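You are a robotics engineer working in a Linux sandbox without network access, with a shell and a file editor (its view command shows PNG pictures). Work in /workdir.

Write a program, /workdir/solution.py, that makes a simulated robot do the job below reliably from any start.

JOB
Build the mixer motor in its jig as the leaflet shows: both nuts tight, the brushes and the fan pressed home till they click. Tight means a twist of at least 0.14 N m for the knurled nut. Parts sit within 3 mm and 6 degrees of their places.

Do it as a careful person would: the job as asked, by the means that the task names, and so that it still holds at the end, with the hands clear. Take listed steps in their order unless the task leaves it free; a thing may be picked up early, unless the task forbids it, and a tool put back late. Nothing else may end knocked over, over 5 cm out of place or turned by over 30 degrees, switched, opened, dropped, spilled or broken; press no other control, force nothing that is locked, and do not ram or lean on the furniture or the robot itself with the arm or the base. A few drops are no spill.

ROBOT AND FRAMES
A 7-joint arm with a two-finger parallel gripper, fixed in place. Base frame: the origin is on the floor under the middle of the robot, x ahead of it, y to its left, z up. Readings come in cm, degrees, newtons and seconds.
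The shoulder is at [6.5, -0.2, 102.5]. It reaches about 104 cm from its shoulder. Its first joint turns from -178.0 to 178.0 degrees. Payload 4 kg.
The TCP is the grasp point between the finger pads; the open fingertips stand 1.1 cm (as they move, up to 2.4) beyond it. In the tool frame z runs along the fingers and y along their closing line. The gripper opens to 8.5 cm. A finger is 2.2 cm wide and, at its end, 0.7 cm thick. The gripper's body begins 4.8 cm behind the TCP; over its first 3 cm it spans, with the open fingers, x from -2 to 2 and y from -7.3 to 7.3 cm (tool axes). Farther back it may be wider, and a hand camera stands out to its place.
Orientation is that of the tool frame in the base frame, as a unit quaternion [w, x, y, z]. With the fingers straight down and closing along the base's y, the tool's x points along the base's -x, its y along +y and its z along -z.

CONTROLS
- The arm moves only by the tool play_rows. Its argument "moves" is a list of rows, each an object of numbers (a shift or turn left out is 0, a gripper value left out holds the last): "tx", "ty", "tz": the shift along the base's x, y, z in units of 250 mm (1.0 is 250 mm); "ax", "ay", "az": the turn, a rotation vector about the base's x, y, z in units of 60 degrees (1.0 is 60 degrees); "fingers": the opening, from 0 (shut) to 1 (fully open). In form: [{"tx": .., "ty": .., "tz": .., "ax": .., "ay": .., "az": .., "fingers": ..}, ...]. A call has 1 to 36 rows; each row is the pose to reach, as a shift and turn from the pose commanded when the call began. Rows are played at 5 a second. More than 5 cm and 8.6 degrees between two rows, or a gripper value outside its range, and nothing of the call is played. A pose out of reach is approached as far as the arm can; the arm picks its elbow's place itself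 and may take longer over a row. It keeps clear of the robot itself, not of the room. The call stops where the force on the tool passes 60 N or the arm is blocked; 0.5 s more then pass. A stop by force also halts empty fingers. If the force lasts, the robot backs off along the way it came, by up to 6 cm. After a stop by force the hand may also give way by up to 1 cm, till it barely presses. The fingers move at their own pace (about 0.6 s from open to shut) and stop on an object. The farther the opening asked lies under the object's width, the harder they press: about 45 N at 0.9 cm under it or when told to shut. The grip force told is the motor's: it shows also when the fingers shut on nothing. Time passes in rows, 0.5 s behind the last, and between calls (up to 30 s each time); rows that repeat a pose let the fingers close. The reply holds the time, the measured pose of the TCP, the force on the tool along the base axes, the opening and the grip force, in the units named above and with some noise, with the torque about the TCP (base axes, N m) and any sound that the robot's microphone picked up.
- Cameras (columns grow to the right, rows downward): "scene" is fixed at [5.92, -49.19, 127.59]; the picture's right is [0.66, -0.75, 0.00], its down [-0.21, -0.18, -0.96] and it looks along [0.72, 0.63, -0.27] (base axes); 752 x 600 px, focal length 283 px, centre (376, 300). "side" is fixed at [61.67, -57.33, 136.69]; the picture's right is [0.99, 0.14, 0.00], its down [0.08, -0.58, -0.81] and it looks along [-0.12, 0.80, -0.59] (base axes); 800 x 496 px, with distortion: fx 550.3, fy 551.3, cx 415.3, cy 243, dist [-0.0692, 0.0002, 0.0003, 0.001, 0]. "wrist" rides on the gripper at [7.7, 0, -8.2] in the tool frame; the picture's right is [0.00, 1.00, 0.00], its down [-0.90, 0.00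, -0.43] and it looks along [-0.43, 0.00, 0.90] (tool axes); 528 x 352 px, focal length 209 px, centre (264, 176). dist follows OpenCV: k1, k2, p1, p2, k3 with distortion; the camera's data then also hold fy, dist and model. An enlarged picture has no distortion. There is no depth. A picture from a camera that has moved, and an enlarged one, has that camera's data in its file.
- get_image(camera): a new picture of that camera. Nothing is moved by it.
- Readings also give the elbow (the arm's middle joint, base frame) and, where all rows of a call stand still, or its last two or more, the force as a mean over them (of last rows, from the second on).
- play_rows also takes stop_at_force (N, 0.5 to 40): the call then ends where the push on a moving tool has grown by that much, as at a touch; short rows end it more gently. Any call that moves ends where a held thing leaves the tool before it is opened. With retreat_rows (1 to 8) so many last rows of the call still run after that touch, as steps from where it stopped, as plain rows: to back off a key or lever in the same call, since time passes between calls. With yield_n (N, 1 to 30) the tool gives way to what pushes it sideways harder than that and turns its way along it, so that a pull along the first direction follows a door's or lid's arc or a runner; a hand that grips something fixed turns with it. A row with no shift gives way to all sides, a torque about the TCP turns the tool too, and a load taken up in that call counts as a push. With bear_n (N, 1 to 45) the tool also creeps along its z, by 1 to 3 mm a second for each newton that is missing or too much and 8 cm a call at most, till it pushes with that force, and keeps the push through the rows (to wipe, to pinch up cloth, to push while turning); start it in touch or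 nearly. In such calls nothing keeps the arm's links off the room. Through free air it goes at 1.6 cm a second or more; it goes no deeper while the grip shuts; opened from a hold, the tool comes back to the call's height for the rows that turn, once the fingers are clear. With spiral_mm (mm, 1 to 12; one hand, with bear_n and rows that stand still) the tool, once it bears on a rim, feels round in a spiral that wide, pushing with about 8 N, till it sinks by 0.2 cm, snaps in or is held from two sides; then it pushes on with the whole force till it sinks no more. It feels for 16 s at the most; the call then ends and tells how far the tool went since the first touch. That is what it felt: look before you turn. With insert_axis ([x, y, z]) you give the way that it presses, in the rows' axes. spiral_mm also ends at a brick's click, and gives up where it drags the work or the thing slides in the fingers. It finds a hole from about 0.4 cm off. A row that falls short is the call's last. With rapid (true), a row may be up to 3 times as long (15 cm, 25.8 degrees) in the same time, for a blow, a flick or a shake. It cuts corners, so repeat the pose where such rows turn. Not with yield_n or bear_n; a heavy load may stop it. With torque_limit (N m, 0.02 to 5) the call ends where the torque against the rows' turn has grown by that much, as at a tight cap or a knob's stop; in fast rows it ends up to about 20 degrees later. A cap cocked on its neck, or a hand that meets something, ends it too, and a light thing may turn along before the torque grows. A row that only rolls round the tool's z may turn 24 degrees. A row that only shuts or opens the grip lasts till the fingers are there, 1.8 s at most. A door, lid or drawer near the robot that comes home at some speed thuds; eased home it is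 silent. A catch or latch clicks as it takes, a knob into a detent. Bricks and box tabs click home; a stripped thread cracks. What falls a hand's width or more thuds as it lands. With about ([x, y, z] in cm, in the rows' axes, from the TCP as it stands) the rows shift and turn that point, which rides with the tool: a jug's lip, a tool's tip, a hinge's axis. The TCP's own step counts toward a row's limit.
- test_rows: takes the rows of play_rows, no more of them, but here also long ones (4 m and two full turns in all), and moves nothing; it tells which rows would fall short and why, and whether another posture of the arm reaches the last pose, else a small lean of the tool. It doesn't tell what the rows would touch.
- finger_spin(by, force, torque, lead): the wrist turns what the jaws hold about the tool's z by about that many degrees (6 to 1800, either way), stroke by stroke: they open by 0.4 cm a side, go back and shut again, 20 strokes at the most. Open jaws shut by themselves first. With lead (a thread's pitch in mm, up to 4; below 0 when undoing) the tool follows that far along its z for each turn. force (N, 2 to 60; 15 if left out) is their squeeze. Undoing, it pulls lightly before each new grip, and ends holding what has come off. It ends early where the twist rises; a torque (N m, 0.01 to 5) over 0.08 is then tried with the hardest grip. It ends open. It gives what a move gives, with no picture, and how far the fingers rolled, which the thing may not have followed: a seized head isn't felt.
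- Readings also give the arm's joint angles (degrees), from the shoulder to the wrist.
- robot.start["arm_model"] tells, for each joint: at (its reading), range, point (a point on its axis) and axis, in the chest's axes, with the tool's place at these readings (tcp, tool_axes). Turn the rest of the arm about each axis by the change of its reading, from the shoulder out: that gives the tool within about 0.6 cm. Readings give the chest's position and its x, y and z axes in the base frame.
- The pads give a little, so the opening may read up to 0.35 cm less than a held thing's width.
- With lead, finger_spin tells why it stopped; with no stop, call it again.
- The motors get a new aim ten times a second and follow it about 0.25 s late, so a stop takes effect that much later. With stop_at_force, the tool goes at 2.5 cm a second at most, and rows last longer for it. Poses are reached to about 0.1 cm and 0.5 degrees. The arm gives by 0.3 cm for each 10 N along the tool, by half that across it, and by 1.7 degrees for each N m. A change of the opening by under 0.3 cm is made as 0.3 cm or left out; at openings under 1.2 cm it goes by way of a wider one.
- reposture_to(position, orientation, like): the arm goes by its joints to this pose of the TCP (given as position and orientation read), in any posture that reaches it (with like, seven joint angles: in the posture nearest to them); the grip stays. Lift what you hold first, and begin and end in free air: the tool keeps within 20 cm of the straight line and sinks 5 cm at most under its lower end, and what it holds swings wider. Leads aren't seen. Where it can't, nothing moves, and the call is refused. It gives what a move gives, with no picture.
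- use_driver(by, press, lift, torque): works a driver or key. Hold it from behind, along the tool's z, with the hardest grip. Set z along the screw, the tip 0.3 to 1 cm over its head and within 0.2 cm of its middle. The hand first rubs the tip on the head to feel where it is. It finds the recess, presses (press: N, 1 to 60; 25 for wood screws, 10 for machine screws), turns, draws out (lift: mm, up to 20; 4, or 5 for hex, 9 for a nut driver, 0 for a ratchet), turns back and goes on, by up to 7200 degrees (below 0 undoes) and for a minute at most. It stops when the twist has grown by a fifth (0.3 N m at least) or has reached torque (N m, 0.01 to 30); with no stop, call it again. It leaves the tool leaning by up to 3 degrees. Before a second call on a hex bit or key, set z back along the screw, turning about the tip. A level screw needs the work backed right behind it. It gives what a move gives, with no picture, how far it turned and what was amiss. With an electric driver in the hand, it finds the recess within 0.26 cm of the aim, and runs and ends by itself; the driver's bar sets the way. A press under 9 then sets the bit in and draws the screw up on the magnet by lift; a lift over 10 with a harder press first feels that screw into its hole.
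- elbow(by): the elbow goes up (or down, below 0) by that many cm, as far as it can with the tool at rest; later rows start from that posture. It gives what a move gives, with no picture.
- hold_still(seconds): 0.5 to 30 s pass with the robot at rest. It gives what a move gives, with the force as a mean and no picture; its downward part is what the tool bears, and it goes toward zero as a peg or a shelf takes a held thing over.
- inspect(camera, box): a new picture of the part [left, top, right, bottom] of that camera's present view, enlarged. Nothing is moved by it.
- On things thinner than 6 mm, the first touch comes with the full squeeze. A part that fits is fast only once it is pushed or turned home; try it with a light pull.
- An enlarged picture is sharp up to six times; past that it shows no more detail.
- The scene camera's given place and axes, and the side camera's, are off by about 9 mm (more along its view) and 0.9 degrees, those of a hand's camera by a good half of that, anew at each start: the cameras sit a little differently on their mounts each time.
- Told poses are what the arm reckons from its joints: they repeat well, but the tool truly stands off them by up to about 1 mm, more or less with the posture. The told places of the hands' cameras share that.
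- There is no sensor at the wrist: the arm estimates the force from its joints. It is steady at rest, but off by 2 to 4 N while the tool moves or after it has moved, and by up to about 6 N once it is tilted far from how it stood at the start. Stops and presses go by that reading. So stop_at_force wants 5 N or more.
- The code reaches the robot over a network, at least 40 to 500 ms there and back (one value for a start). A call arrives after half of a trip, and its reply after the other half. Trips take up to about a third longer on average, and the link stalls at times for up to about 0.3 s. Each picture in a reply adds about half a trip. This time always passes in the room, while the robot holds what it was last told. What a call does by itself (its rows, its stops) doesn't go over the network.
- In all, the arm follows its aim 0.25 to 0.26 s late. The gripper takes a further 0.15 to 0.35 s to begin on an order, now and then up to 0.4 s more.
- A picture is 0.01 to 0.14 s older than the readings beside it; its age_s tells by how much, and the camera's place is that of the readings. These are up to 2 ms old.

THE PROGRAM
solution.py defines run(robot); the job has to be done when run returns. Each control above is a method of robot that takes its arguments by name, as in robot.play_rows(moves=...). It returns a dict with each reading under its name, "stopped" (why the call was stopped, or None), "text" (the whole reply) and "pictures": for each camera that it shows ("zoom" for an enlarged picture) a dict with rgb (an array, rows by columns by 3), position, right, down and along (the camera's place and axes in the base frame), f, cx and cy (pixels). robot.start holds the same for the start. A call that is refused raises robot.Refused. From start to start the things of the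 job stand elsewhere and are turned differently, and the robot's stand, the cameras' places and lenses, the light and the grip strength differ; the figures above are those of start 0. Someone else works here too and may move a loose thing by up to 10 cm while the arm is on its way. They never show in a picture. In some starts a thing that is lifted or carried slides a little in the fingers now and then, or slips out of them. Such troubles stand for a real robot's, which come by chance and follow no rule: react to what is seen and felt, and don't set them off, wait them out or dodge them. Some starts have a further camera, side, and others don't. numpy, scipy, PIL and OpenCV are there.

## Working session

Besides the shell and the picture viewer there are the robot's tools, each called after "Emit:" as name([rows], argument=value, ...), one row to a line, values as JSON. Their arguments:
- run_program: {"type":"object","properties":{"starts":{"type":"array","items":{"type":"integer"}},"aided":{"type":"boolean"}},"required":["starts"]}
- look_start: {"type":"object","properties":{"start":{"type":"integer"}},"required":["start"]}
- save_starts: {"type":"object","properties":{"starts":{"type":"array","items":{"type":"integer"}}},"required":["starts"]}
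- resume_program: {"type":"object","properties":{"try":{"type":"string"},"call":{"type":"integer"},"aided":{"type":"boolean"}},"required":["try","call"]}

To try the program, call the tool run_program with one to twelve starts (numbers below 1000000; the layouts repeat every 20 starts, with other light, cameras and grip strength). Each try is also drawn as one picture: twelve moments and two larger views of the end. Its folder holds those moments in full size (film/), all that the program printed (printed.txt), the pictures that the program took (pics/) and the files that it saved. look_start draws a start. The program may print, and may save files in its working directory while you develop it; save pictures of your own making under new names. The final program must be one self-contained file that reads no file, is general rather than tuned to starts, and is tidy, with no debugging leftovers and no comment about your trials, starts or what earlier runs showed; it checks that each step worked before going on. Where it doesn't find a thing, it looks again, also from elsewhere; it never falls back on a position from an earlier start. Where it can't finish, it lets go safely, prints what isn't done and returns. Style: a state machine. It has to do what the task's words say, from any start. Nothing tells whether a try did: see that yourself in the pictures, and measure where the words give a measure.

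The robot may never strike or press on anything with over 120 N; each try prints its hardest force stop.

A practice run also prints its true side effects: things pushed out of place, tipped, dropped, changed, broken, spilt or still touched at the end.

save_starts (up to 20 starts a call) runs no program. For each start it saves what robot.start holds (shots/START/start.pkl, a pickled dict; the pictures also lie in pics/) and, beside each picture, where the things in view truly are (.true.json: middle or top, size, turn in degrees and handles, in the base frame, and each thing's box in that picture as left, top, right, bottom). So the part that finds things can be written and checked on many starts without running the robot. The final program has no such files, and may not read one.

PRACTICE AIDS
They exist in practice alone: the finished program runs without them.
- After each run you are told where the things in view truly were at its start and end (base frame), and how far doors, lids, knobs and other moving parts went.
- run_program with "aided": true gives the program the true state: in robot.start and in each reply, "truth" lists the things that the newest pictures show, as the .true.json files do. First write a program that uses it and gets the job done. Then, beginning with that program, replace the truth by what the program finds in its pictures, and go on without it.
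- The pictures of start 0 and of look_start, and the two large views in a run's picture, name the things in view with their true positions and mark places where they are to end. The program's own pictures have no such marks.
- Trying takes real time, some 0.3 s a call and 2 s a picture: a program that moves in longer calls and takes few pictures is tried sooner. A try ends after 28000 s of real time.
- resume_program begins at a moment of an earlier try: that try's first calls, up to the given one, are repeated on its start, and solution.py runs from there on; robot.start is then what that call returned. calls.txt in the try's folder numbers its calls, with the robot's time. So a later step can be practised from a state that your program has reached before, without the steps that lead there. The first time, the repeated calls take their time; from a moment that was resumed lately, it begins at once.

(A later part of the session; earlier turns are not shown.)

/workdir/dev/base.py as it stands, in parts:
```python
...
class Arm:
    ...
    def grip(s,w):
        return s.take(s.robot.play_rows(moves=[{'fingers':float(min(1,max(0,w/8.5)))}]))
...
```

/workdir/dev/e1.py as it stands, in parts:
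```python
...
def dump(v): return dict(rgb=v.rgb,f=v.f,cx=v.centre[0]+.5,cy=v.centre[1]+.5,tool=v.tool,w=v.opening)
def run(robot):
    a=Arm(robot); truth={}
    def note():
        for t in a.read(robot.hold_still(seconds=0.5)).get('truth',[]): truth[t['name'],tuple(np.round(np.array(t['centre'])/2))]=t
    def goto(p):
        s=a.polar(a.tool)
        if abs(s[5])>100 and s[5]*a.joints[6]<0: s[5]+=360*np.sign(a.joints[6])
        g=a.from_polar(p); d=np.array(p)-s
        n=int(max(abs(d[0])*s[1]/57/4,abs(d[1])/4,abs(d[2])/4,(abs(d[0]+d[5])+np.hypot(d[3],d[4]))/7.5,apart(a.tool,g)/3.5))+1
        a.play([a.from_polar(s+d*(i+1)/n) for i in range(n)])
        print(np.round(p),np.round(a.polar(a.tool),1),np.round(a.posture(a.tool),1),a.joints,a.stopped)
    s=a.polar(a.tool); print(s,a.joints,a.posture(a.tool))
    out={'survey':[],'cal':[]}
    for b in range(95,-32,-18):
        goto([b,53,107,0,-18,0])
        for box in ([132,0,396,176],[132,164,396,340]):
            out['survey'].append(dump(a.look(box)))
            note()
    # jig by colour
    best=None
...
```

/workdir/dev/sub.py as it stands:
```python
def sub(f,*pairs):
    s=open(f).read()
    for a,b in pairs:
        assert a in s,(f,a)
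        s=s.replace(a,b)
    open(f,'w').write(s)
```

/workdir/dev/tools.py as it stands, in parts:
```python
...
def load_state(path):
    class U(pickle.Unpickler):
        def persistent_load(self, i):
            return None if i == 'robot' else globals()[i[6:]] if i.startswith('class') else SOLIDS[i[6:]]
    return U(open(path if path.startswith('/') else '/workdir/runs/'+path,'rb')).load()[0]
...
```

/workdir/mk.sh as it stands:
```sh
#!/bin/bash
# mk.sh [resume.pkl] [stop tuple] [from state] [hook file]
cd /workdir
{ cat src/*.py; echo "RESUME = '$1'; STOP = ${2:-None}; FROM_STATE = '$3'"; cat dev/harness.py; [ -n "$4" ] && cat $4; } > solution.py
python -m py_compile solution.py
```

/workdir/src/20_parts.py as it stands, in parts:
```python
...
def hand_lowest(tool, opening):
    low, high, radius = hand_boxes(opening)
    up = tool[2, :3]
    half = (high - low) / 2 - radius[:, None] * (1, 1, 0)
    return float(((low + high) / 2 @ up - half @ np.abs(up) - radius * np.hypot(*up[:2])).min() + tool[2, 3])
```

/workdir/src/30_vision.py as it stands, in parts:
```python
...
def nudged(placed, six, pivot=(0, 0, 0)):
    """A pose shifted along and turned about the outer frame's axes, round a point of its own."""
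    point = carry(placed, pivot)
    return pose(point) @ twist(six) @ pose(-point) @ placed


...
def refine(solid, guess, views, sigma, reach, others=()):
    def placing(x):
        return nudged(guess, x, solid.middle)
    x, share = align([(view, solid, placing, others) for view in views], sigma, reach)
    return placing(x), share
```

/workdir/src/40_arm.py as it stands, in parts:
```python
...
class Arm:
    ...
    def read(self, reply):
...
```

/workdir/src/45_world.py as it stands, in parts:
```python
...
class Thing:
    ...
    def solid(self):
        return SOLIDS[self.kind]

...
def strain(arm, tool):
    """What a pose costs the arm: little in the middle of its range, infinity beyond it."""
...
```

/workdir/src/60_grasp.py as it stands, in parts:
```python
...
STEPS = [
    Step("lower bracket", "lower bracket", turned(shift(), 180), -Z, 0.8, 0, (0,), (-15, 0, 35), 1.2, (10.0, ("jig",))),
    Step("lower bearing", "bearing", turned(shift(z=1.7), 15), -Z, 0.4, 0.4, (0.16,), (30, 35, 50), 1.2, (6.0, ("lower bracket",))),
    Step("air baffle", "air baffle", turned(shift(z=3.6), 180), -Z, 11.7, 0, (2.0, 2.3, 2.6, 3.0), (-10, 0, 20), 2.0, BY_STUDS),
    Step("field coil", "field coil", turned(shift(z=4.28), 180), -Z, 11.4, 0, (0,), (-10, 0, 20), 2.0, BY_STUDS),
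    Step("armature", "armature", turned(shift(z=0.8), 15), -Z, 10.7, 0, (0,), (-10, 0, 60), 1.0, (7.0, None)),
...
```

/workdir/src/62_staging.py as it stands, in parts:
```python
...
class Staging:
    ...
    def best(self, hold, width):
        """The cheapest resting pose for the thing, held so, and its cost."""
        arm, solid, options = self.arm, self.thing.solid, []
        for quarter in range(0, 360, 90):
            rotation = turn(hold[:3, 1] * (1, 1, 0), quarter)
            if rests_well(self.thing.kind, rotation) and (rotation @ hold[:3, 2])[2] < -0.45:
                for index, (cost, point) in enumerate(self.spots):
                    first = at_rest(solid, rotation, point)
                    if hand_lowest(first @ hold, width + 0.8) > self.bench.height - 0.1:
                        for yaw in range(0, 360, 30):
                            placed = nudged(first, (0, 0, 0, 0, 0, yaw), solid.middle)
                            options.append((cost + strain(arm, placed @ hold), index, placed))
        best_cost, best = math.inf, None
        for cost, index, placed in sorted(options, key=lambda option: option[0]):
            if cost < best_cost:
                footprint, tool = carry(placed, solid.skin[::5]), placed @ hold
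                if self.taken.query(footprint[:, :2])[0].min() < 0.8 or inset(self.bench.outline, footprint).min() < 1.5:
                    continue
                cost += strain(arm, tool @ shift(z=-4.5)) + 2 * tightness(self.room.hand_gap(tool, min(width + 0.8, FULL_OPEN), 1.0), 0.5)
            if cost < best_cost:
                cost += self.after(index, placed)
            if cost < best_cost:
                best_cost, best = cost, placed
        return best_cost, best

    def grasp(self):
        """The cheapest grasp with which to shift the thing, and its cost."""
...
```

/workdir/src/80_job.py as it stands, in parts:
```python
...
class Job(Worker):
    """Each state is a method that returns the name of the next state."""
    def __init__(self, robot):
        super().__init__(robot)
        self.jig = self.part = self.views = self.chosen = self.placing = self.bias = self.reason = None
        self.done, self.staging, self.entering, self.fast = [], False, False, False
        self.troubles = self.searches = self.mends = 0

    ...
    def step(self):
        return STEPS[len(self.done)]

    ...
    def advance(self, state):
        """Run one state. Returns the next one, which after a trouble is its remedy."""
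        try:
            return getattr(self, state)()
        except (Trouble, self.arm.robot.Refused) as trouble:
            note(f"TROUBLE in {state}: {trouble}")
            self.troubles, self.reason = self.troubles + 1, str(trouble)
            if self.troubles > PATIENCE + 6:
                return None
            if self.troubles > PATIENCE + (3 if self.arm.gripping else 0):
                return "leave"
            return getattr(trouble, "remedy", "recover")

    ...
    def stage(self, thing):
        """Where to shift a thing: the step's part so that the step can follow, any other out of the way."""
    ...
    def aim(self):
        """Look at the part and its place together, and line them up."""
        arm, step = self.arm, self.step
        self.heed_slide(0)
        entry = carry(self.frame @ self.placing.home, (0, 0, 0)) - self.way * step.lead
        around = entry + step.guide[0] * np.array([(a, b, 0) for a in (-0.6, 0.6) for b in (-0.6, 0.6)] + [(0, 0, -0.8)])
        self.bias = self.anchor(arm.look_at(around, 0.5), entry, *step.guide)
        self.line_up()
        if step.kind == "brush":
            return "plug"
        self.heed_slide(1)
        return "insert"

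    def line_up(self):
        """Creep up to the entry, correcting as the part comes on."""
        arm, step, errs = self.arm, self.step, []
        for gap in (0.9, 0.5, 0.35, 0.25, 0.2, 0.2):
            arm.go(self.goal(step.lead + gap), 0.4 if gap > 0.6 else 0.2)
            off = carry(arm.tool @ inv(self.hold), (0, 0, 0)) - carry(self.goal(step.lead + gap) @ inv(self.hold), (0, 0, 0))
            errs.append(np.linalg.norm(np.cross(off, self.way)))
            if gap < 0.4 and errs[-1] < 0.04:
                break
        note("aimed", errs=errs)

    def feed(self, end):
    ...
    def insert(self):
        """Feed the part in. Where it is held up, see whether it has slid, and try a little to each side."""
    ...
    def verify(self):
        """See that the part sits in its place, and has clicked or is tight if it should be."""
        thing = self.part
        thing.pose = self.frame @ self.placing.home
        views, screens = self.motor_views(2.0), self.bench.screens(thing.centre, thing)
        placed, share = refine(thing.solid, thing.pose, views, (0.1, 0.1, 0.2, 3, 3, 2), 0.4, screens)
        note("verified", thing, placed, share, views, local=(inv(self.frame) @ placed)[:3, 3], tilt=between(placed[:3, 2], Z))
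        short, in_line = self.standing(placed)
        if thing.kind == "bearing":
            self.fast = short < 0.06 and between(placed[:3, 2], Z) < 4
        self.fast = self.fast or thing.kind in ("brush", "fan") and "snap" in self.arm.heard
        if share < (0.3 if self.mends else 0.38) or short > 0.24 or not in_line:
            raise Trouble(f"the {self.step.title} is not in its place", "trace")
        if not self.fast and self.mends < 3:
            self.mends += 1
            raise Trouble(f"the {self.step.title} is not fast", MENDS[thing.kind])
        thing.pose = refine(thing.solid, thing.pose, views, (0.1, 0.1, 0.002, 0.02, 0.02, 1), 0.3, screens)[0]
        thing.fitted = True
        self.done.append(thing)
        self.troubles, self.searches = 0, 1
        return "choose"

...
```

```bash
cd /workdir && cat src/55_census.py; cat /tmp/t1.py; cat lg tr; cat dev/tools.py; ls runs/047_start43 runs/045_start43 | head -30; df -h . | tail -1
```

```text
# ---------------------------------------------------------------- finding the things on the bench

# How many there are of a kind, its hues, the attitudes in which it rests, and those in which it may lie
# after a fall; each attitude with the turn about the vertical after which it looks the same (0: any turn).
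Kind = namedtuple("Kind", "count hues rests falls", defaults=([],))
UPRIGHT, LYING, INVERTED = np.eye(3), turn(Y, 90), turn(Y, 180)
KINDS = {
    "board": Kind(1, ("wood",), [(UPRIGHT, 360)]),
    "block": Kind(1, ("brown",), [(UPRIGHT, 90)]),
    "armature": Kind(1, ("dark", "copper", "pale", "wood"), [(LYING, 360)]),
    "field coil": Kind(1, ("dark", "copper", "pale"), [(UPRIGHT, 180)]),
    "lower bracket": Kind(1, ("pale",), [(UPRIGHT, 180)], [(turn(X, 98.3), 360), (turn(Y, 92.4), 360)]),
    "upper bracket": Kind(1, ("pale",), [(UPRIGHT, 180)], [(turn(Y, 32.9), 360)]),
    "air baffle": Kind(1, ("pale",), [(UPRIGHT, 180)]),
    "fan": Kind(1, ("pale",), [(UPRIGHT, 30)]),
    "brush": Kind(2, ("red",), [(UPRIGHT, 360)], [(turn(Y, -90), 90)]),
    "bearing": Kind(2, ("pale", "dark"), [(UPRIGHT, 0)]),
    "nut": Kind(2, ("pale",), [(UPRIGHT, 0), (INVERTED, 0), (LYING, 360)]),
    "sleeve": Kind(2, ("dark",), [(UPRIGHT, 0), (LYING, 180)]),
}
ROUND = ("bearing", "armature", "sleeve", "nut")
PIVOTS = {"brush": (-0.85, 0, 0.7), "armature": (0, 0, 7.3)}      # the middle of what shows best, if not of the whole


def at_rest(solid, rotation, point):
    """The pose in which a solid, turned so, has its middle over the point and its foot at the point's height."""
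    lowest = (solid.skin @ rotation[2]).min() - solid.cell / 2
    return pose(np.r_[point[:2] - rotation[:2] @ solid.middle, point[2] - lowest], rotation)


def ups(kind, attitudes, near):
    """The directions of a thing's own that may point up in these attitudes; of a round thing's, those nearest to `near`."""
    return [turn(Z, yaw) @ attitude[2] for attitude, _ in attitudes
            for yaw in ([heading(near) - heading(attitude[2])] if kind in ROUND else range(0, 360, KINDS[kind].rests[0][1]))]


def likely_turns(kind, placed):
    """The pose, and those that a thing of this kind is easily mistaken in."""
    yaws = {"brush": range(0, 360, 30), "armature": (0, 180), "board": (0, 180), "fan": (0, 10, 20)}.get(kind, (0,))
    return [nudged(placed, (0, 0, 0, 0, 0, yaw), PIVOTS.get(kind, (0, 0, 0))) for yaw in yaws]


def other_rests(bench, kind, placed):
    """All the poses in which a thing of this kind could rest where this one is."""
    solid, poses = SOLIDS[kind], []
    pivot = PIVOTS.get(kind, solid.middle)
    point = carry(placed, pivot)
    for attitude, period in KINDS[kind].rests + KINDS[kind].falls:
        for yaw in np.arange(0, period or 1, np.clip(90 / solid.size, 10, 30)):
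            flat = at_rest(solid, turn(Z, yaw) @ attitude, np.r_[point[:2], bench.support(point, kind)])
            poses.append(pose((point - carry(flat, pivot)) * (1, 1, 0)) @ flat)
    return poses


def likelihood(bench, kind, placed, views, screens):
    """How far a fit is to be trusted: less where it is mostly hidden, or sunk into what it stands on."""
    solid = SOLIDS[kind]
    shown, whole = (sum(len(view.visible(solid, placed, others)) for view in views) for others in (screens, ()))
    sunk = bench.support(carry(placed, solid.middle), kind) - carry(placed, solid.skin)[:, 2].min()
    return min(1.0, 1.5 * shown / max(whole, 1)) * (0.75 if sunk > 0.8 else 1)


class Chart:
    """What some views show of the bench, laid out on a grid."""

    def __init__(self, bench, views, centre, reach, cell=0.4):
        self.bench, self.views, self.cell = bench, views, cell
        across = np.arange(-reach, reach + cell / 2, cell)
        self.points = np.stack(np.meshgrid(centre[0] + across, centre[1] + across, [bench.height], indexing="ij"), -1)[:, :, 0]
        self.open = [np.ones(view.rgb.shape[:2], np.float32) for view in views]

    def blank(self, thing):
        """Count the pixels of a known thing as telling nothing about others."""
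        for view, pixels in zip(self.views, self.open):
            pixels[silhouette(view, thing.solid, thing.pose, 0.15)] = 0

    def keep_to(self, outline):
        """Count the pixels beyond the table's edge as telling nothing."""
        for view, pixels in zip(self.views, self.open):
            grid = np.stack(np.meshgrid(np.arange(2, view.size[0], 4), np.arange(2, view.size[1], 4)), -1)
            inside = inset(outline, on_plane(view, grid.reshape(-1, 2), self.bench.height)).reshape(grid.shape[:2]) > 0.4
            pixels *= cv2.resize(inside.astype(np.float32), tuple(view.size), interpolation=cv2.INTER_NEAREST)

    def gather(self, maps, points):
        """The mean of the views' maps at these points, and how many views show each."""
        total, count = np.zeros(points.shape[:2], np.float32), np.zeros(points.shape[:2], np.float32)
        for view, values, pixels in zip(self.views, maps, self.open):
            frame = inv(view.camera).astype(np.float32)
            grid = view.pixels(points.astype(np.float32) @ frame[:3, :3].T + frame[:3, 3]).astype(np.float32)
            total += cv2.remap(values * pixels, grid, None, cv2.INTER_LINEAR)
            count += cv2.remap(pixels, grid, None, cv2.INTER_LINEAR)
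        return total / np.maximum(count, 0.3), count

    def hue(self, *hues):
        return self.gather([hue_map(view, *hues) for view in self.views], self.points)

    def stencil(self, kind, rotation):
        """The top of a thing and a rim round it, in cells: for each, its height (or -1)."""
        solid = SOLIDS[kind]
        skin = solid.skin[solid.skin[:, 0] < 0] if kind == "brush" else solid.skin
        points = carry(at_rest(solid, rotation, np.zeros(3)), skin)
        points = points[points[:, 2] < 8]
        half = int(np.abs(points[:, :2]).max() / self.cell) + 5
        cells = np.round(points[:, :2] / self.cell).astype(int) + half
        top = np.full((2 * half + 1,) * 2, -1, np.float32)
        np.maximum.at(top, tuple(cells.T), points[:, 2])
        top = cv2.morphologyEx(top, cv2.MORPH_CLOSE, np.ones((3, 3) if solid.step > 0.2 else (1, 1)))
        away, nearest = distance_transform_edt(top < 0, return_indices=True)
        return top, np.where((away > 1.1) & (away < 3.1), top[tuple(nearest)], -1)

    def proposals(self, kind, attitudes, most):
        """Poses at which the kind's hues fill its outline and stop at its rim, the likeliest first."""
        solid, maps = SOLIDS[kind], [hue_map(view, *KINDS[kind].hues) for view in self.views]
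        floor = self.points.copy()
        if solid.size < 4:
            floor[..., 2] = self.bench.support(self.points, kind)
        layers, found, allowed = {}, [], inset(self.bench.outline, self.points) > 0
        for rest, period in attitudes:
            best, turns = np.full(allowed.shape, -1.0), np.zeros(allowed.shape)
            for yaw in np.arange(0, period or 1, np.clip(50 / solid.size, 4, 30)):
                means = []
                for heights in self.stencil(kind, turn(Z, yaw) @ rest):
                    levels, total, weight = np.round(heights / 0.8), 0, 0
                    for level in np.unique(levels[heights >= 0]):
                        if level not in layers:
                            value, count = self.gather(maps, floor + 0.8 * level * Z)
                            layers[level] = np.dstack([value, np.ones_like(value)]) * np.minimum(count / 1.5, 1)[..., None]
                        kernel = ((levels == level) & (heights >= 0)).astype(np.float32) / (heights >= 0).sum()
                        sums = cv2.filter2D(layers[level], -1, kernel, borderType=cv2.BORDER_CONSTANT)
                        total, weight = total + sums[..., 0], weight + sums[..., 1]
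                    means.append(total / np.maximum(weight, 0.6))
                score = np.where(allowed, means[0] - 0.7 * means[1], -1)
                turns[score > best] = yaw
                best = np.maximum(best, score)
            peaks = np.argwhere((best > 0.12) & (best == maximum_filter(best, 2 * int(solid.size / 2 / self.cell) + 3)))
            found += [(best[i, j], at_rest(solid, turn(Z, turns[i, j]) @ rest, floor[i, j]), period) for i, j in peaks]
        return sorted(found, key=lambda f: -f[0])[:most]

    def confirm(self, kind, guess, period, *ignored):
        """Fit a proposal to the edges in the views that show it best. Returns the pose and how well it fits."""
        solid = SOLIDS[kind]
        middle = carry(guess, solid.middle)
        points = carry(guess, solid.skin[::max(1, len(solid.skin) // 60)])
        views = sorted(self.views, key=lambda view: between(view.camera[:3, 3] - middle, Z) / 90 - view.holds(view.project(points)).mean())[:4]
        screens = self.bench.screens(middle, *ignored)
        grain, step = max(0.2, solid.size / 45), np.clip(25 / solid.size, 2, 10)
        tried = [search(solid, start, views, 5 * grain, grain, (-step, 0, step) if period else (0,), 2 * grain, screens)
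                 for start in likely_turns(kind, guess)]
        placed, score = max(tried, key=lambda pair: pair[1])
        return placed, score * likelihood(self.bench, kind, placed, views, screens)


def inset(outline, points):
    """How far points lie inside a convex outline."""
    sides = np.roll(outline, -1, 0) - outline
    normals = sides[:, ::-1] * (-1, 1) / np.linalg.norm(sides, axis=1, keepdims=True)
    normals *= np.sign(((outline.mean(0) - outline) * normals).sum(1))[:, None]
    depth = np.full(points.shape[:-1], np.inf)
    for corner, normal in zip(outline, normals):
        depth = np.minimum(depth, (points[..., :2] - corner) @ normal)
    return depth


def table_outline(chart):
    blue, count = chart.hue("table")
    cells = cv2.morphologyEx(((blue > 0.8) & (count > 0.9)).astype(np.uint8), cv2.MORPH_OPEN, np.ones((7, 7)))
    return cv2.convexHull(np.vstack([chart.bench.outline, chart.points[cells > 0][:, :2]]).astype(np.float32))[:, 0]


def find_leaflet(chart, viewer):
    """The leaflet stands on its long edge and faces the viewer: table before its foot, paper behind."""
    (blue, count), (paper, _) = chart.hue("table"), chart.hue("pale")
    seen = np.minimum(count, 1)
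    ahead = chart.points - viewer
    cells = np.arange(-round(26 / chart.cell), round(26 / chart.cell) + 1) * chart.cell
    offsets = np.stack(np.meshgrid(cells, cells, [0.0], indexing="ij"), -1)[:, :, 0]
    best = (0.0, None)
    for yaw in range(0, 360, 3):
        x, y, _ = np.moveaxis(offsets @ turn(Z, yaw), -1, 0)
        sheet = (np.abs(x) < 21) & (y > 0) & (y < 3)
        around = (np.abs(x) < 25) & (np.abs(y) < 3) & ~sheet
        score = sum(cv2.filter2D(hue * seen, -1, (zone / zone.sum()).astype(np.float32), borderType=cv2.BORDER_CONSTANT)
                    for hue, zone in ((paper - blue, sheet), (blue - paper, around)))
        score[ahead @ turn(Z, yaw)[:, 1] < 0.5 * np.hypot(ahead[..., 0], ahead[..., 1])] = 0
        if score.max() > best[0]:
            best = (score.max(), pose(chart.points.reshape(-1, 3)[score.argmax()], turn(Z, yaw) @ turn(X, 62.5)))
    note("leaflet", score=best[0])
    return [Thing("leaflet", best[1])] if best[0] > 1.05 else []


def overlaps(thing, other):
    """Whether two things would have to fill the same space."""
    small, big = sorted((thing, other), key=lambda one: one.solid.size)
    if np.linalg.norm(thing.centre - other.centre) < 0.6 * small.solid.size + 0.3:
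        return True
    return big.solid.covers(carry(inv(big.pose), small.skin)).mean() > 0.35


def census(chart, wanted, fallen):
    """Find the wanted kinds (a list, with repeats), perhaps also as they lie after a fall, and put them on the bench."""
    bench, wanted, new = chart.bench, list(wanted), []
    chart.keep_to(bench.outline)
    for thing in bench.things:
        if thing.kind not in ("jig", "board"):
            chart.blank(thing)
    small = [kind for kind in KINDS if KINDS[kind].count == 2]
    for kinds in [[kind] for kind in KINDS if kind not in small] + [small]:
        found = []
        for kind in set(kinds) & set(wanted):
            groups = [KINDS[kind].rests] + [[attitude] for attitude in KINDS[kind].falls if fallen]
            for hue, guess, period in [one for group in groups for one in chart.proposals(kind, group, 30 if kind in small else 4)]:
                placed, edge = chart.confirm(kind, guess, period)
                found.append((edge + 0.3 * hue, Thing(kind, placed)))
        found.sort(key=lambda pair: -pair[0])
        note("census", kinds=kinds, found=found)
        for score, thing in found:
            if score > 0.36 and thing.kind in wanted and not any(overlaps(thing, other) for other in bench.things + bench.mirages):
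                wanted.remove(thing.kind)
                new.append(thing)
                bench.things.append(thing)
                if thing.kind != "board":
                    chart.blank(thing)
    return new


def still_there(chart, thing):
    placed, score = chart.confirm(thing.kind, thing.pose, 0, thing)
    return score > 0.22 and np.linalg.norm(carry(placed, thing.solid.middle) - thing.centre) < 1.0


def settled(bench, kind, placed):
    """The nearest pose in which the thing rests on its support alone, and by how many cm it differs."""
    solid, options = SOLIDS[kind], []
    middle = carry(placed, solid.middle)
    for up in ups(kind, KINDS[kind].rests + KINDS[kind].falls, placed[2, :3]):
        flat = at_rest(solid, swing(placed[:3, :3] @ up, Z) @ placed[:3, :3], np.r_[middle[:2], bench.support(middle, kind)])
        options.append((flat, farthest(solid, flat, placed)))
    return min(options, key=lambda pair: pair[1])


def rests_well(kind, rotation):
    return any(between(up, rotation[2, :3]) < 2 for up in ups(kind, KINDS[kind].rests, rotation[2, :3]))


def fit_closely(bench, thing, views):
    """Fit a loose thing to close views. Returns its pose, the share of its contour found, and whether it rests as it should."""
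    kind, solid, screens = thing.kind, thing.solid, bench.screens(thing.centre, thing)
    rough = max(0.14, solid.size / 40)

    def best_of(guesses, keep, best=(None, -1.0)):
        tried = [search(solid, guess, views, max(1.15, 6 * rough), rough, (0,), 5 * rough, screens, bench.height - 0.25) for guess in guesses]
        for guess, _ in sorted(tried, key=lambda pair: -pair[1])[:keep]:
            placed, share = refine(solid, guess, views, (0.4, 0.4, 0.4, 6, 6, 5), 0.3, screens)
            best = max(best, (placed, share * likelihood(bench, kind, placed, views, screens)), key=lambda pair: pair[1])
        return best

    def doubtful(placed, share):
        return share < 0.4 or settled(bench, kind, placed)[1] > 0.3

    best = best_of(likely_turns(kind, thing.pose), 2)
    if doubtful(*best) or kind in ("nut", "sleeve", "brush"):
        best = best_of(other_rests(bench, kind, thing.pose), 3, best)
    if doubtful(*best):
        best = best_of([nudged(best[0], np.r_[0, 0, 0, turn(Z, yaw) @ X * angle], solid.middle)
                        for angle in np.array([0.5, 1]) * min(24, 110 / solid.size) for yaw in range(0, 360, 45)], 3, best)
    placed, share = best
    flat, off = settled(bench, kind, placed)
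    note("free fit", share=share, off=off)
    if off < 0.45:
        flat, flat_share = refine(solid, flat, views, (0.3, 0.3, 0.003, 0.02, 0.02, 3), 0.2, screens)
        if off < 0.3 or flat_share > share - 0.06:
            return flat, flat_share, rests_well(kind, flat)
    return placed, share, False
exec(open('/workdir/dev/tools.py').read())
job=load_state('047_start43/s0631_11_plan.pkl'); th=job.part; print(th.pose)
st=job.stage(th); print(len(st.spots))
seen=set()
for c,g in grasps(th,job.arm,job.bench.height,range(-180,180,10),False):
    tool=th.pose@g.hold; hold=g.hold; o=[]
    for q in range(0,360,90):
        R=turn(hold[:3,1]*(1,1,0),q)
        if rests_well('brush',R) and (R@hold[:3,2])[2]<-0.45:
            first=at_rest(th.solid,R,np.zeros(3)); o.append((q,round(hand_lowest(first@hold,2.2),2),round(between((R@hold[:3,2]),-Z))))
    if o: print(round(c,2),g.grip.at,g.pitch,np.round(hold[:3,3],2),'lean',round(between(tool[:3,2],-Z)),'pick',round(pick_cost(th,g,st.room),2),o)
#!/bin/bash
# lg run start from to [grep -v pattern] [width]
d=/workdir/runs/$1_start$2
awk -v a=${3:-0} -v b=${4:-99999} '{ if (match($0,/^\[[0-9]+\]/)) n=substr($0,2,RLENGTH-2)+0; if (n>=a && n<=b) print }' $d/log.txt | grep -v "changed by as much" | grep -v "${5:-^$}" | grep -v '^\[[0-9]*\] == \(pick\|bring\|insert\|release\|verify\|plan\)' | sed 's/  */ /g; s/\[ /[/g; s/ \]/]/g' | cut -c1-${6:-170}
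#!/bin/bash
# tr run : troubles of all starts
for d in /workdir/runs/$1_start*; do echo "--- ${d##*start}: $(tail -1 $d/printed.txt | cut -c1-150)"; grep -h "TROUBLE\|MOVED\|LOST\|STOP\|JOINTS\|thud\|Error\|SLID\|REPOST" $d/log.txt | grep -v "changed by as much" | cut -c1-${3:-130} | awk '!/JOINTS/ || n++<1' | head -${2:-8}; done
import sys, pickle, glob, json
sys.path.insert(0,'/workdir/dev')
_src=''.join(open(f).read() for f in sorted(glob.glob('/workdir/src/*.py')))
exec(compile(_src,'all_src','exec'),globals())
np.set_printoptions(precision=3,suppress=True,linewidth=200)
M0=pose([7.557,-0.03,-8.234],np.array([[0,1,0],[-0.90265,0,-0.43037],[-0.43037,0,0.90265]]).T)
class E:
    mount=M0.copy(); doubt=0.6
def campose(z):
    return pose(z['position'],Rotation.from_matrix(np.column_stack([z['right'],z['down'],z['along']])).as_matrix())
def mkview(z,eye=E): return View(z,campose(z)@inv(M0),z.get('w',8.5),eye)
def rectify(v,frame,half,res=0.02,grid=1.0):
    hx,hy=half
    xs=np.arange(-hx,hx,res); ys=np.arange(hy,-hy,-res)
    P=np.stack(np.meshgrid(xs,ys,[0.]),-1)[:,:,0]
    px=v.project(carry(frame,P)).astype(np.float32)
    im=cv2.remap(v.rgb,px[...,0],px[...,1],cv2.INTER_CUBIC)
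    if grid:
        o=im.copy()
        for g in np.arange(-20,20,grid):
            c=(255,0,0) if abs(g)<1e-6 else (0,255,0)
            cv2.line(o,(int(round((g+hx)/res)),0),(int(round((g+hx)/res)),5000),c,1); cv2.line(o,(0,int(round((hy-g)/res))),(5000,int(round((hy-g)/res))),c,1)
        im=cv2.addWeighted(im,0.7,o,0.3,0)
    return im
def overlay(v,items,sc=1.0,others=(),crop=False):
    im=cv2.resize(v.rgb,None,fx=sc,fy=sc,interpolation=cv2.INTER_CUBIC)
    for solid,at in items:
        e=v.visible(solid,at,others)
        for u,w in (v.project(carry(at,e[:,:3]))+0.5)*sc-0.5:
            cv2.circle(im,(int(u*16),int(w*16)),10,(0,255,0),-1,cv2.LINE_AA,4)
    return im
def sheet(ims,cols,out='/tmp/m1.png'):
    h=max(i.shape[0] for i in ims); w=max(i.shape[1] for i in ims)
    ims=[np.pad(i,((0,h-i.shape[0]),(0,w-i.shape[1]),(0,0))) for i in ims]
    while len(ims)%cols: ims.append(np.zeros_like(ims[0]))
    cv2.imwrite(out,np.vstack([np.hstack(ims[i:i+cols]) for i in range(0,len(ims),cols)])[...,::-1])
def loop_report(solid,pairs,spread=0.04):
    """per rim: outward and height correction from (view,pose) pairs"""
    for k,prism in enumerate(solid.prisms):
        for t,z in ((0,prism.z0),(1,prism.z1)):
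            p,n=prism.outline(0.02); tree=cKDTree(np.c_[p+n*prism.flare*t,np.full(len(p),z)])
            trs=[]
            for v,at in pairs:
                e=v.visible(solid,at); d,i=tree.query(e[:,:3]); m=(d<0.015)&(abs(e[:,5])<0.1)
                if m.sum()<5: continue
                e=e[m]; nn=np.c_[n[i[m]],np.zeros(m.sum())]
                tc=inv(v.camera)@at; tr=Trace(v,e,tc,0.2)
                J=[]
                for dd in (nn,np.tile(Z,(len(nn),1))):
                    J.append(((v.pixels(carry(tc,e[:,:3]+1e-3*dd))-tr.origin)*tr.normal).sum(1)/1e-3)
                trs.append((tr,np.stack(J,1)))
            if not trs: continue
            x=np.zeros(2)
            for sp in (spread,spread,spread,spread*.6,spread*.6,0.015,0.015,0.015):
                A=np.eye(2)*0.3; b=-0.3*x; W=[]
                for tr,J in trs:
                    g,w=tr.match(J@x,sp); Jc=J/tr.scale; A=A+Jc.T@(Jc*w[:,None]); b=b+Jc.T@(g*w); W.append(w)
                x=x+np.linalg.solve(A,b)
            W=np.concatenate(W); size=2*(prism.half+prism.flare*t)
            if W.mean()>0.15: print(f'  {k} {"cut" if prism.cut else "add"} at {prism.at} size {size} -> {size+2*x[0]}  z {z:.2f} -> {z+x[1]:.3f}  n={len(W)} w={W.mean():.2f}')
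def load_state(path):
    class U(pickle.Unpickler):
        def persistent_load(self, i):
            return None if i == 'robot' else globals()[i[6:]] if i.startswith('class') else SOLIDS[i[6:]]
    return U(open(path if path.startswith('/') else '/workdir/runs/'+path,'rb')).load()[0]
NAMES = {"lower bracket": "lower bracket", "sealed bearing": "bearing", "mixer armature": "armature", "air baffle": "air baffle", "field coil": "field coil", "upper bracket": "upper bracket", "spacer sleeve": "sleeve", "knurled nut": "nut", "carbon brush": "brush", "cooling fan": "fan", "drilled block": "block", "parts board": "board", "leaflet": "leaflet"}
def note(*a,**k): pass
def from_truth(t):
    kind = NAMES.get(t['name'])
    if not kind: return None
    R = turn(Z, t['yaw']); c = np.array(t['centre'], float)
    if kind == 'leaflet': return Thing(kind, pose(np.r_[c[:2], 72] - R @ Y * 9.65, R @ turn(X, 62.5)))
    if kind == 'brush': R = turn(Z, t['yaw'] + 90)
    elif t['tilt'] > 5: R = R @ turn(X, t['tilt'])
    th=Thing(kind, pose(c - R @ SOLIDS[kind].middle, R)); th.tilt=t['tilt']
    return th
def load_data(path):
    d=pickle.load(open(path+'/data.pkl','rb')); eye=Eye(d['told']); eye.mount=d['mount']; eye.doubt=0.25
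    def mk(z): return View(dict(z,rgb=cv2.imdecode(z['png'],1)),z['tool'],z['w'],eye)
    d['eye']=eye; d['survey']=[mk(z) for z in d['survey']]; d['mk']=mk
    d['things']=[x for x in map(from_truth,d.get('truth2',d['truth'])) if x]
    return d
runs/045_start43:
calls.txt
film.png
log.txt
n0069_located.jpg
n0074_located.jpg
n0079_located.jpg
n0081_pre-grasp.jpg
n0086_inhand.jpg
n0088_inhand.jpg
n0090_inhand.jpg
n0102_located.jpg
n0104_pre-grasp.jpg
n0107_inhand.jpg
n0109_inhand.jpg
n0111_inhand.jpg
n0112_anchor.jpg
n0119_inhand.jpg
n0128_anchor.jpg
n0129_verified.jpg
n0135_located.jpg
n0137_pre-grasp.jpg
n0143_inhand.jpg
n0145_inhand.jpg
n0147_inhand.jpg
n0149_inhand.jpg
n0151_inhand.jpg
n0152_anchor.jpg
n0156_inhand.jpg
n0183_anchor.jpg
/dev/vda        252G  4.3G   77G   6% /
```

```bash
cd /workdir && cat dev/sub.py && python - <<'E'
import sys; sys.path.insert(0,'dev')
from sub import sub
sub('src/62_staging.py',
("""                    if hand_lowest(first @ hold, width + 0.8) > self.bench.height - 0.1:
                        for yaw in range(0, 360, 30):
                            placed = nudged(first, (0, 0, 0, 0, 0, yaw), solid.middle)
                            options.append((cost + strain(arm, placed @ hold), index, placed))
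""","""                    drop = self.bench.height - hand_lowest(first @ hold, width + 0.8)
                    if drop < (0.45 if self.thing.kind == "brush" else 0.1):
                        for yaw in range(0, 360, 30):
                            placed = nudged(first, (0, 0, 0, 0, 0, yaw), solid.middle)
                            options.append((cost + 4 * max(drop, 0) + strain(arm, placed @ hold), index, placed))
"""))
E
cat > /tmp/t2.py <<'E'
exec(open('/workdir/dev/tools.py').read())
import time
job=load_state('047_start43/s0631_11_plan.pkl'); th=job.part
t=time.time(); st=job.stage(th); c,g=st.grasp(); print(c,g and (g.grip,g.pitch),time.time()-t)
if g: print(st.best(g.hold,g.grip.width))
E
python /tmp/t2.py
```

```text
def sub(f,*pairs):
    s=open(f).read()
    for a,b in pairs:
        assert a in s,(f,a)
        s=s.replace(a,b)
    open(f,'w').write(s)
5.362297238645615 (Grip(at=(-0.85, 0), z0=0, z1=1.4, floor=None, width=1.4, yaws=(0, 180), cost=0), 50) 1.484363317489624
(np.float64(3.3587313322515637), array([[-0.5  , -0.866,  0.   , 65.34 ],
       [ 0.866, -0.5  ,  0.   , 23.965],
       [ 0.   ,  0.   ,  1.   , 72.017],
       [ 0.   ,  0.   ,  0.   ,  1.   ]]))
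```

```bash
cd /workdir && python - <<'E'
import sys; sys.path.insert(0,'dev')
from sub import sub
sub('src/80_job.py',
("""        self.done, self.staging, self.entering, self.fast = [], False, False, False
""","""        self.done, self.flaws = [], []
        self.staging = self.entering = self.fast = False
"""),
("""        except (Trouble, self.arm.robot.Refused) as trouble:
            note(f"TROUBLE in {state}: {trouble}")
""","""        except (Trouble, self.arm.robot.Refused, ArithmeticError, LookupError, ValueError, cv2.error) as trouble:
            note(f"TROUBLE in {state}: {trouble}" + ("" if isinstance(trouble, Trouble) else traceback.format_exc()[-600:]))
"""),
("""        thing.pose = refine(thing.solid, thing.pose, views, (0.1, 0.1, 0.002, 0.02, 0.02, 1), 0.3, screens)[0]
""","""        if not self.fast:
            self.flaws.append(f"the {self.step.title} is not fast")
        thing.pose = refine(thing.solid, thing.pose, views, (0.1, 0.1, 0.002, 0.02, 0.02, 1), 0.3, screens)[0]
"""),
("""        arm, step, errs = self.arm, self.step, []
""","""        arm, step = self.arm, self.step
"""),
("""            errs.append(np.linalg.norm(np.cross(off, self.way)))
            if gap < 0.4 and errs[-1] < 0.04:
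                break
        note("aimed", errs=errs)
""","""            if gap < 0.4 and np.linalg.norm(np.cross(off, self.way)) < 0.04:
                break
        note("aimed", gap=gap, off=off)
"""))
open('src/90_run.py','w').write('''

def run(robot):
    job, state = Job(robot), "survey"
    while state:
        state = job.advance(state)
    for flaw in job.flaws:
        print(f"Not done: {flaw}.")
    left = [step.title for step in STEPS[len(job.done):]]
    if left:
        print(f"Not done: {', '.join(left)}. Stopped because {job.reason}.")
''')
E
./mk.sh && echo ok
```

```text
ok
```

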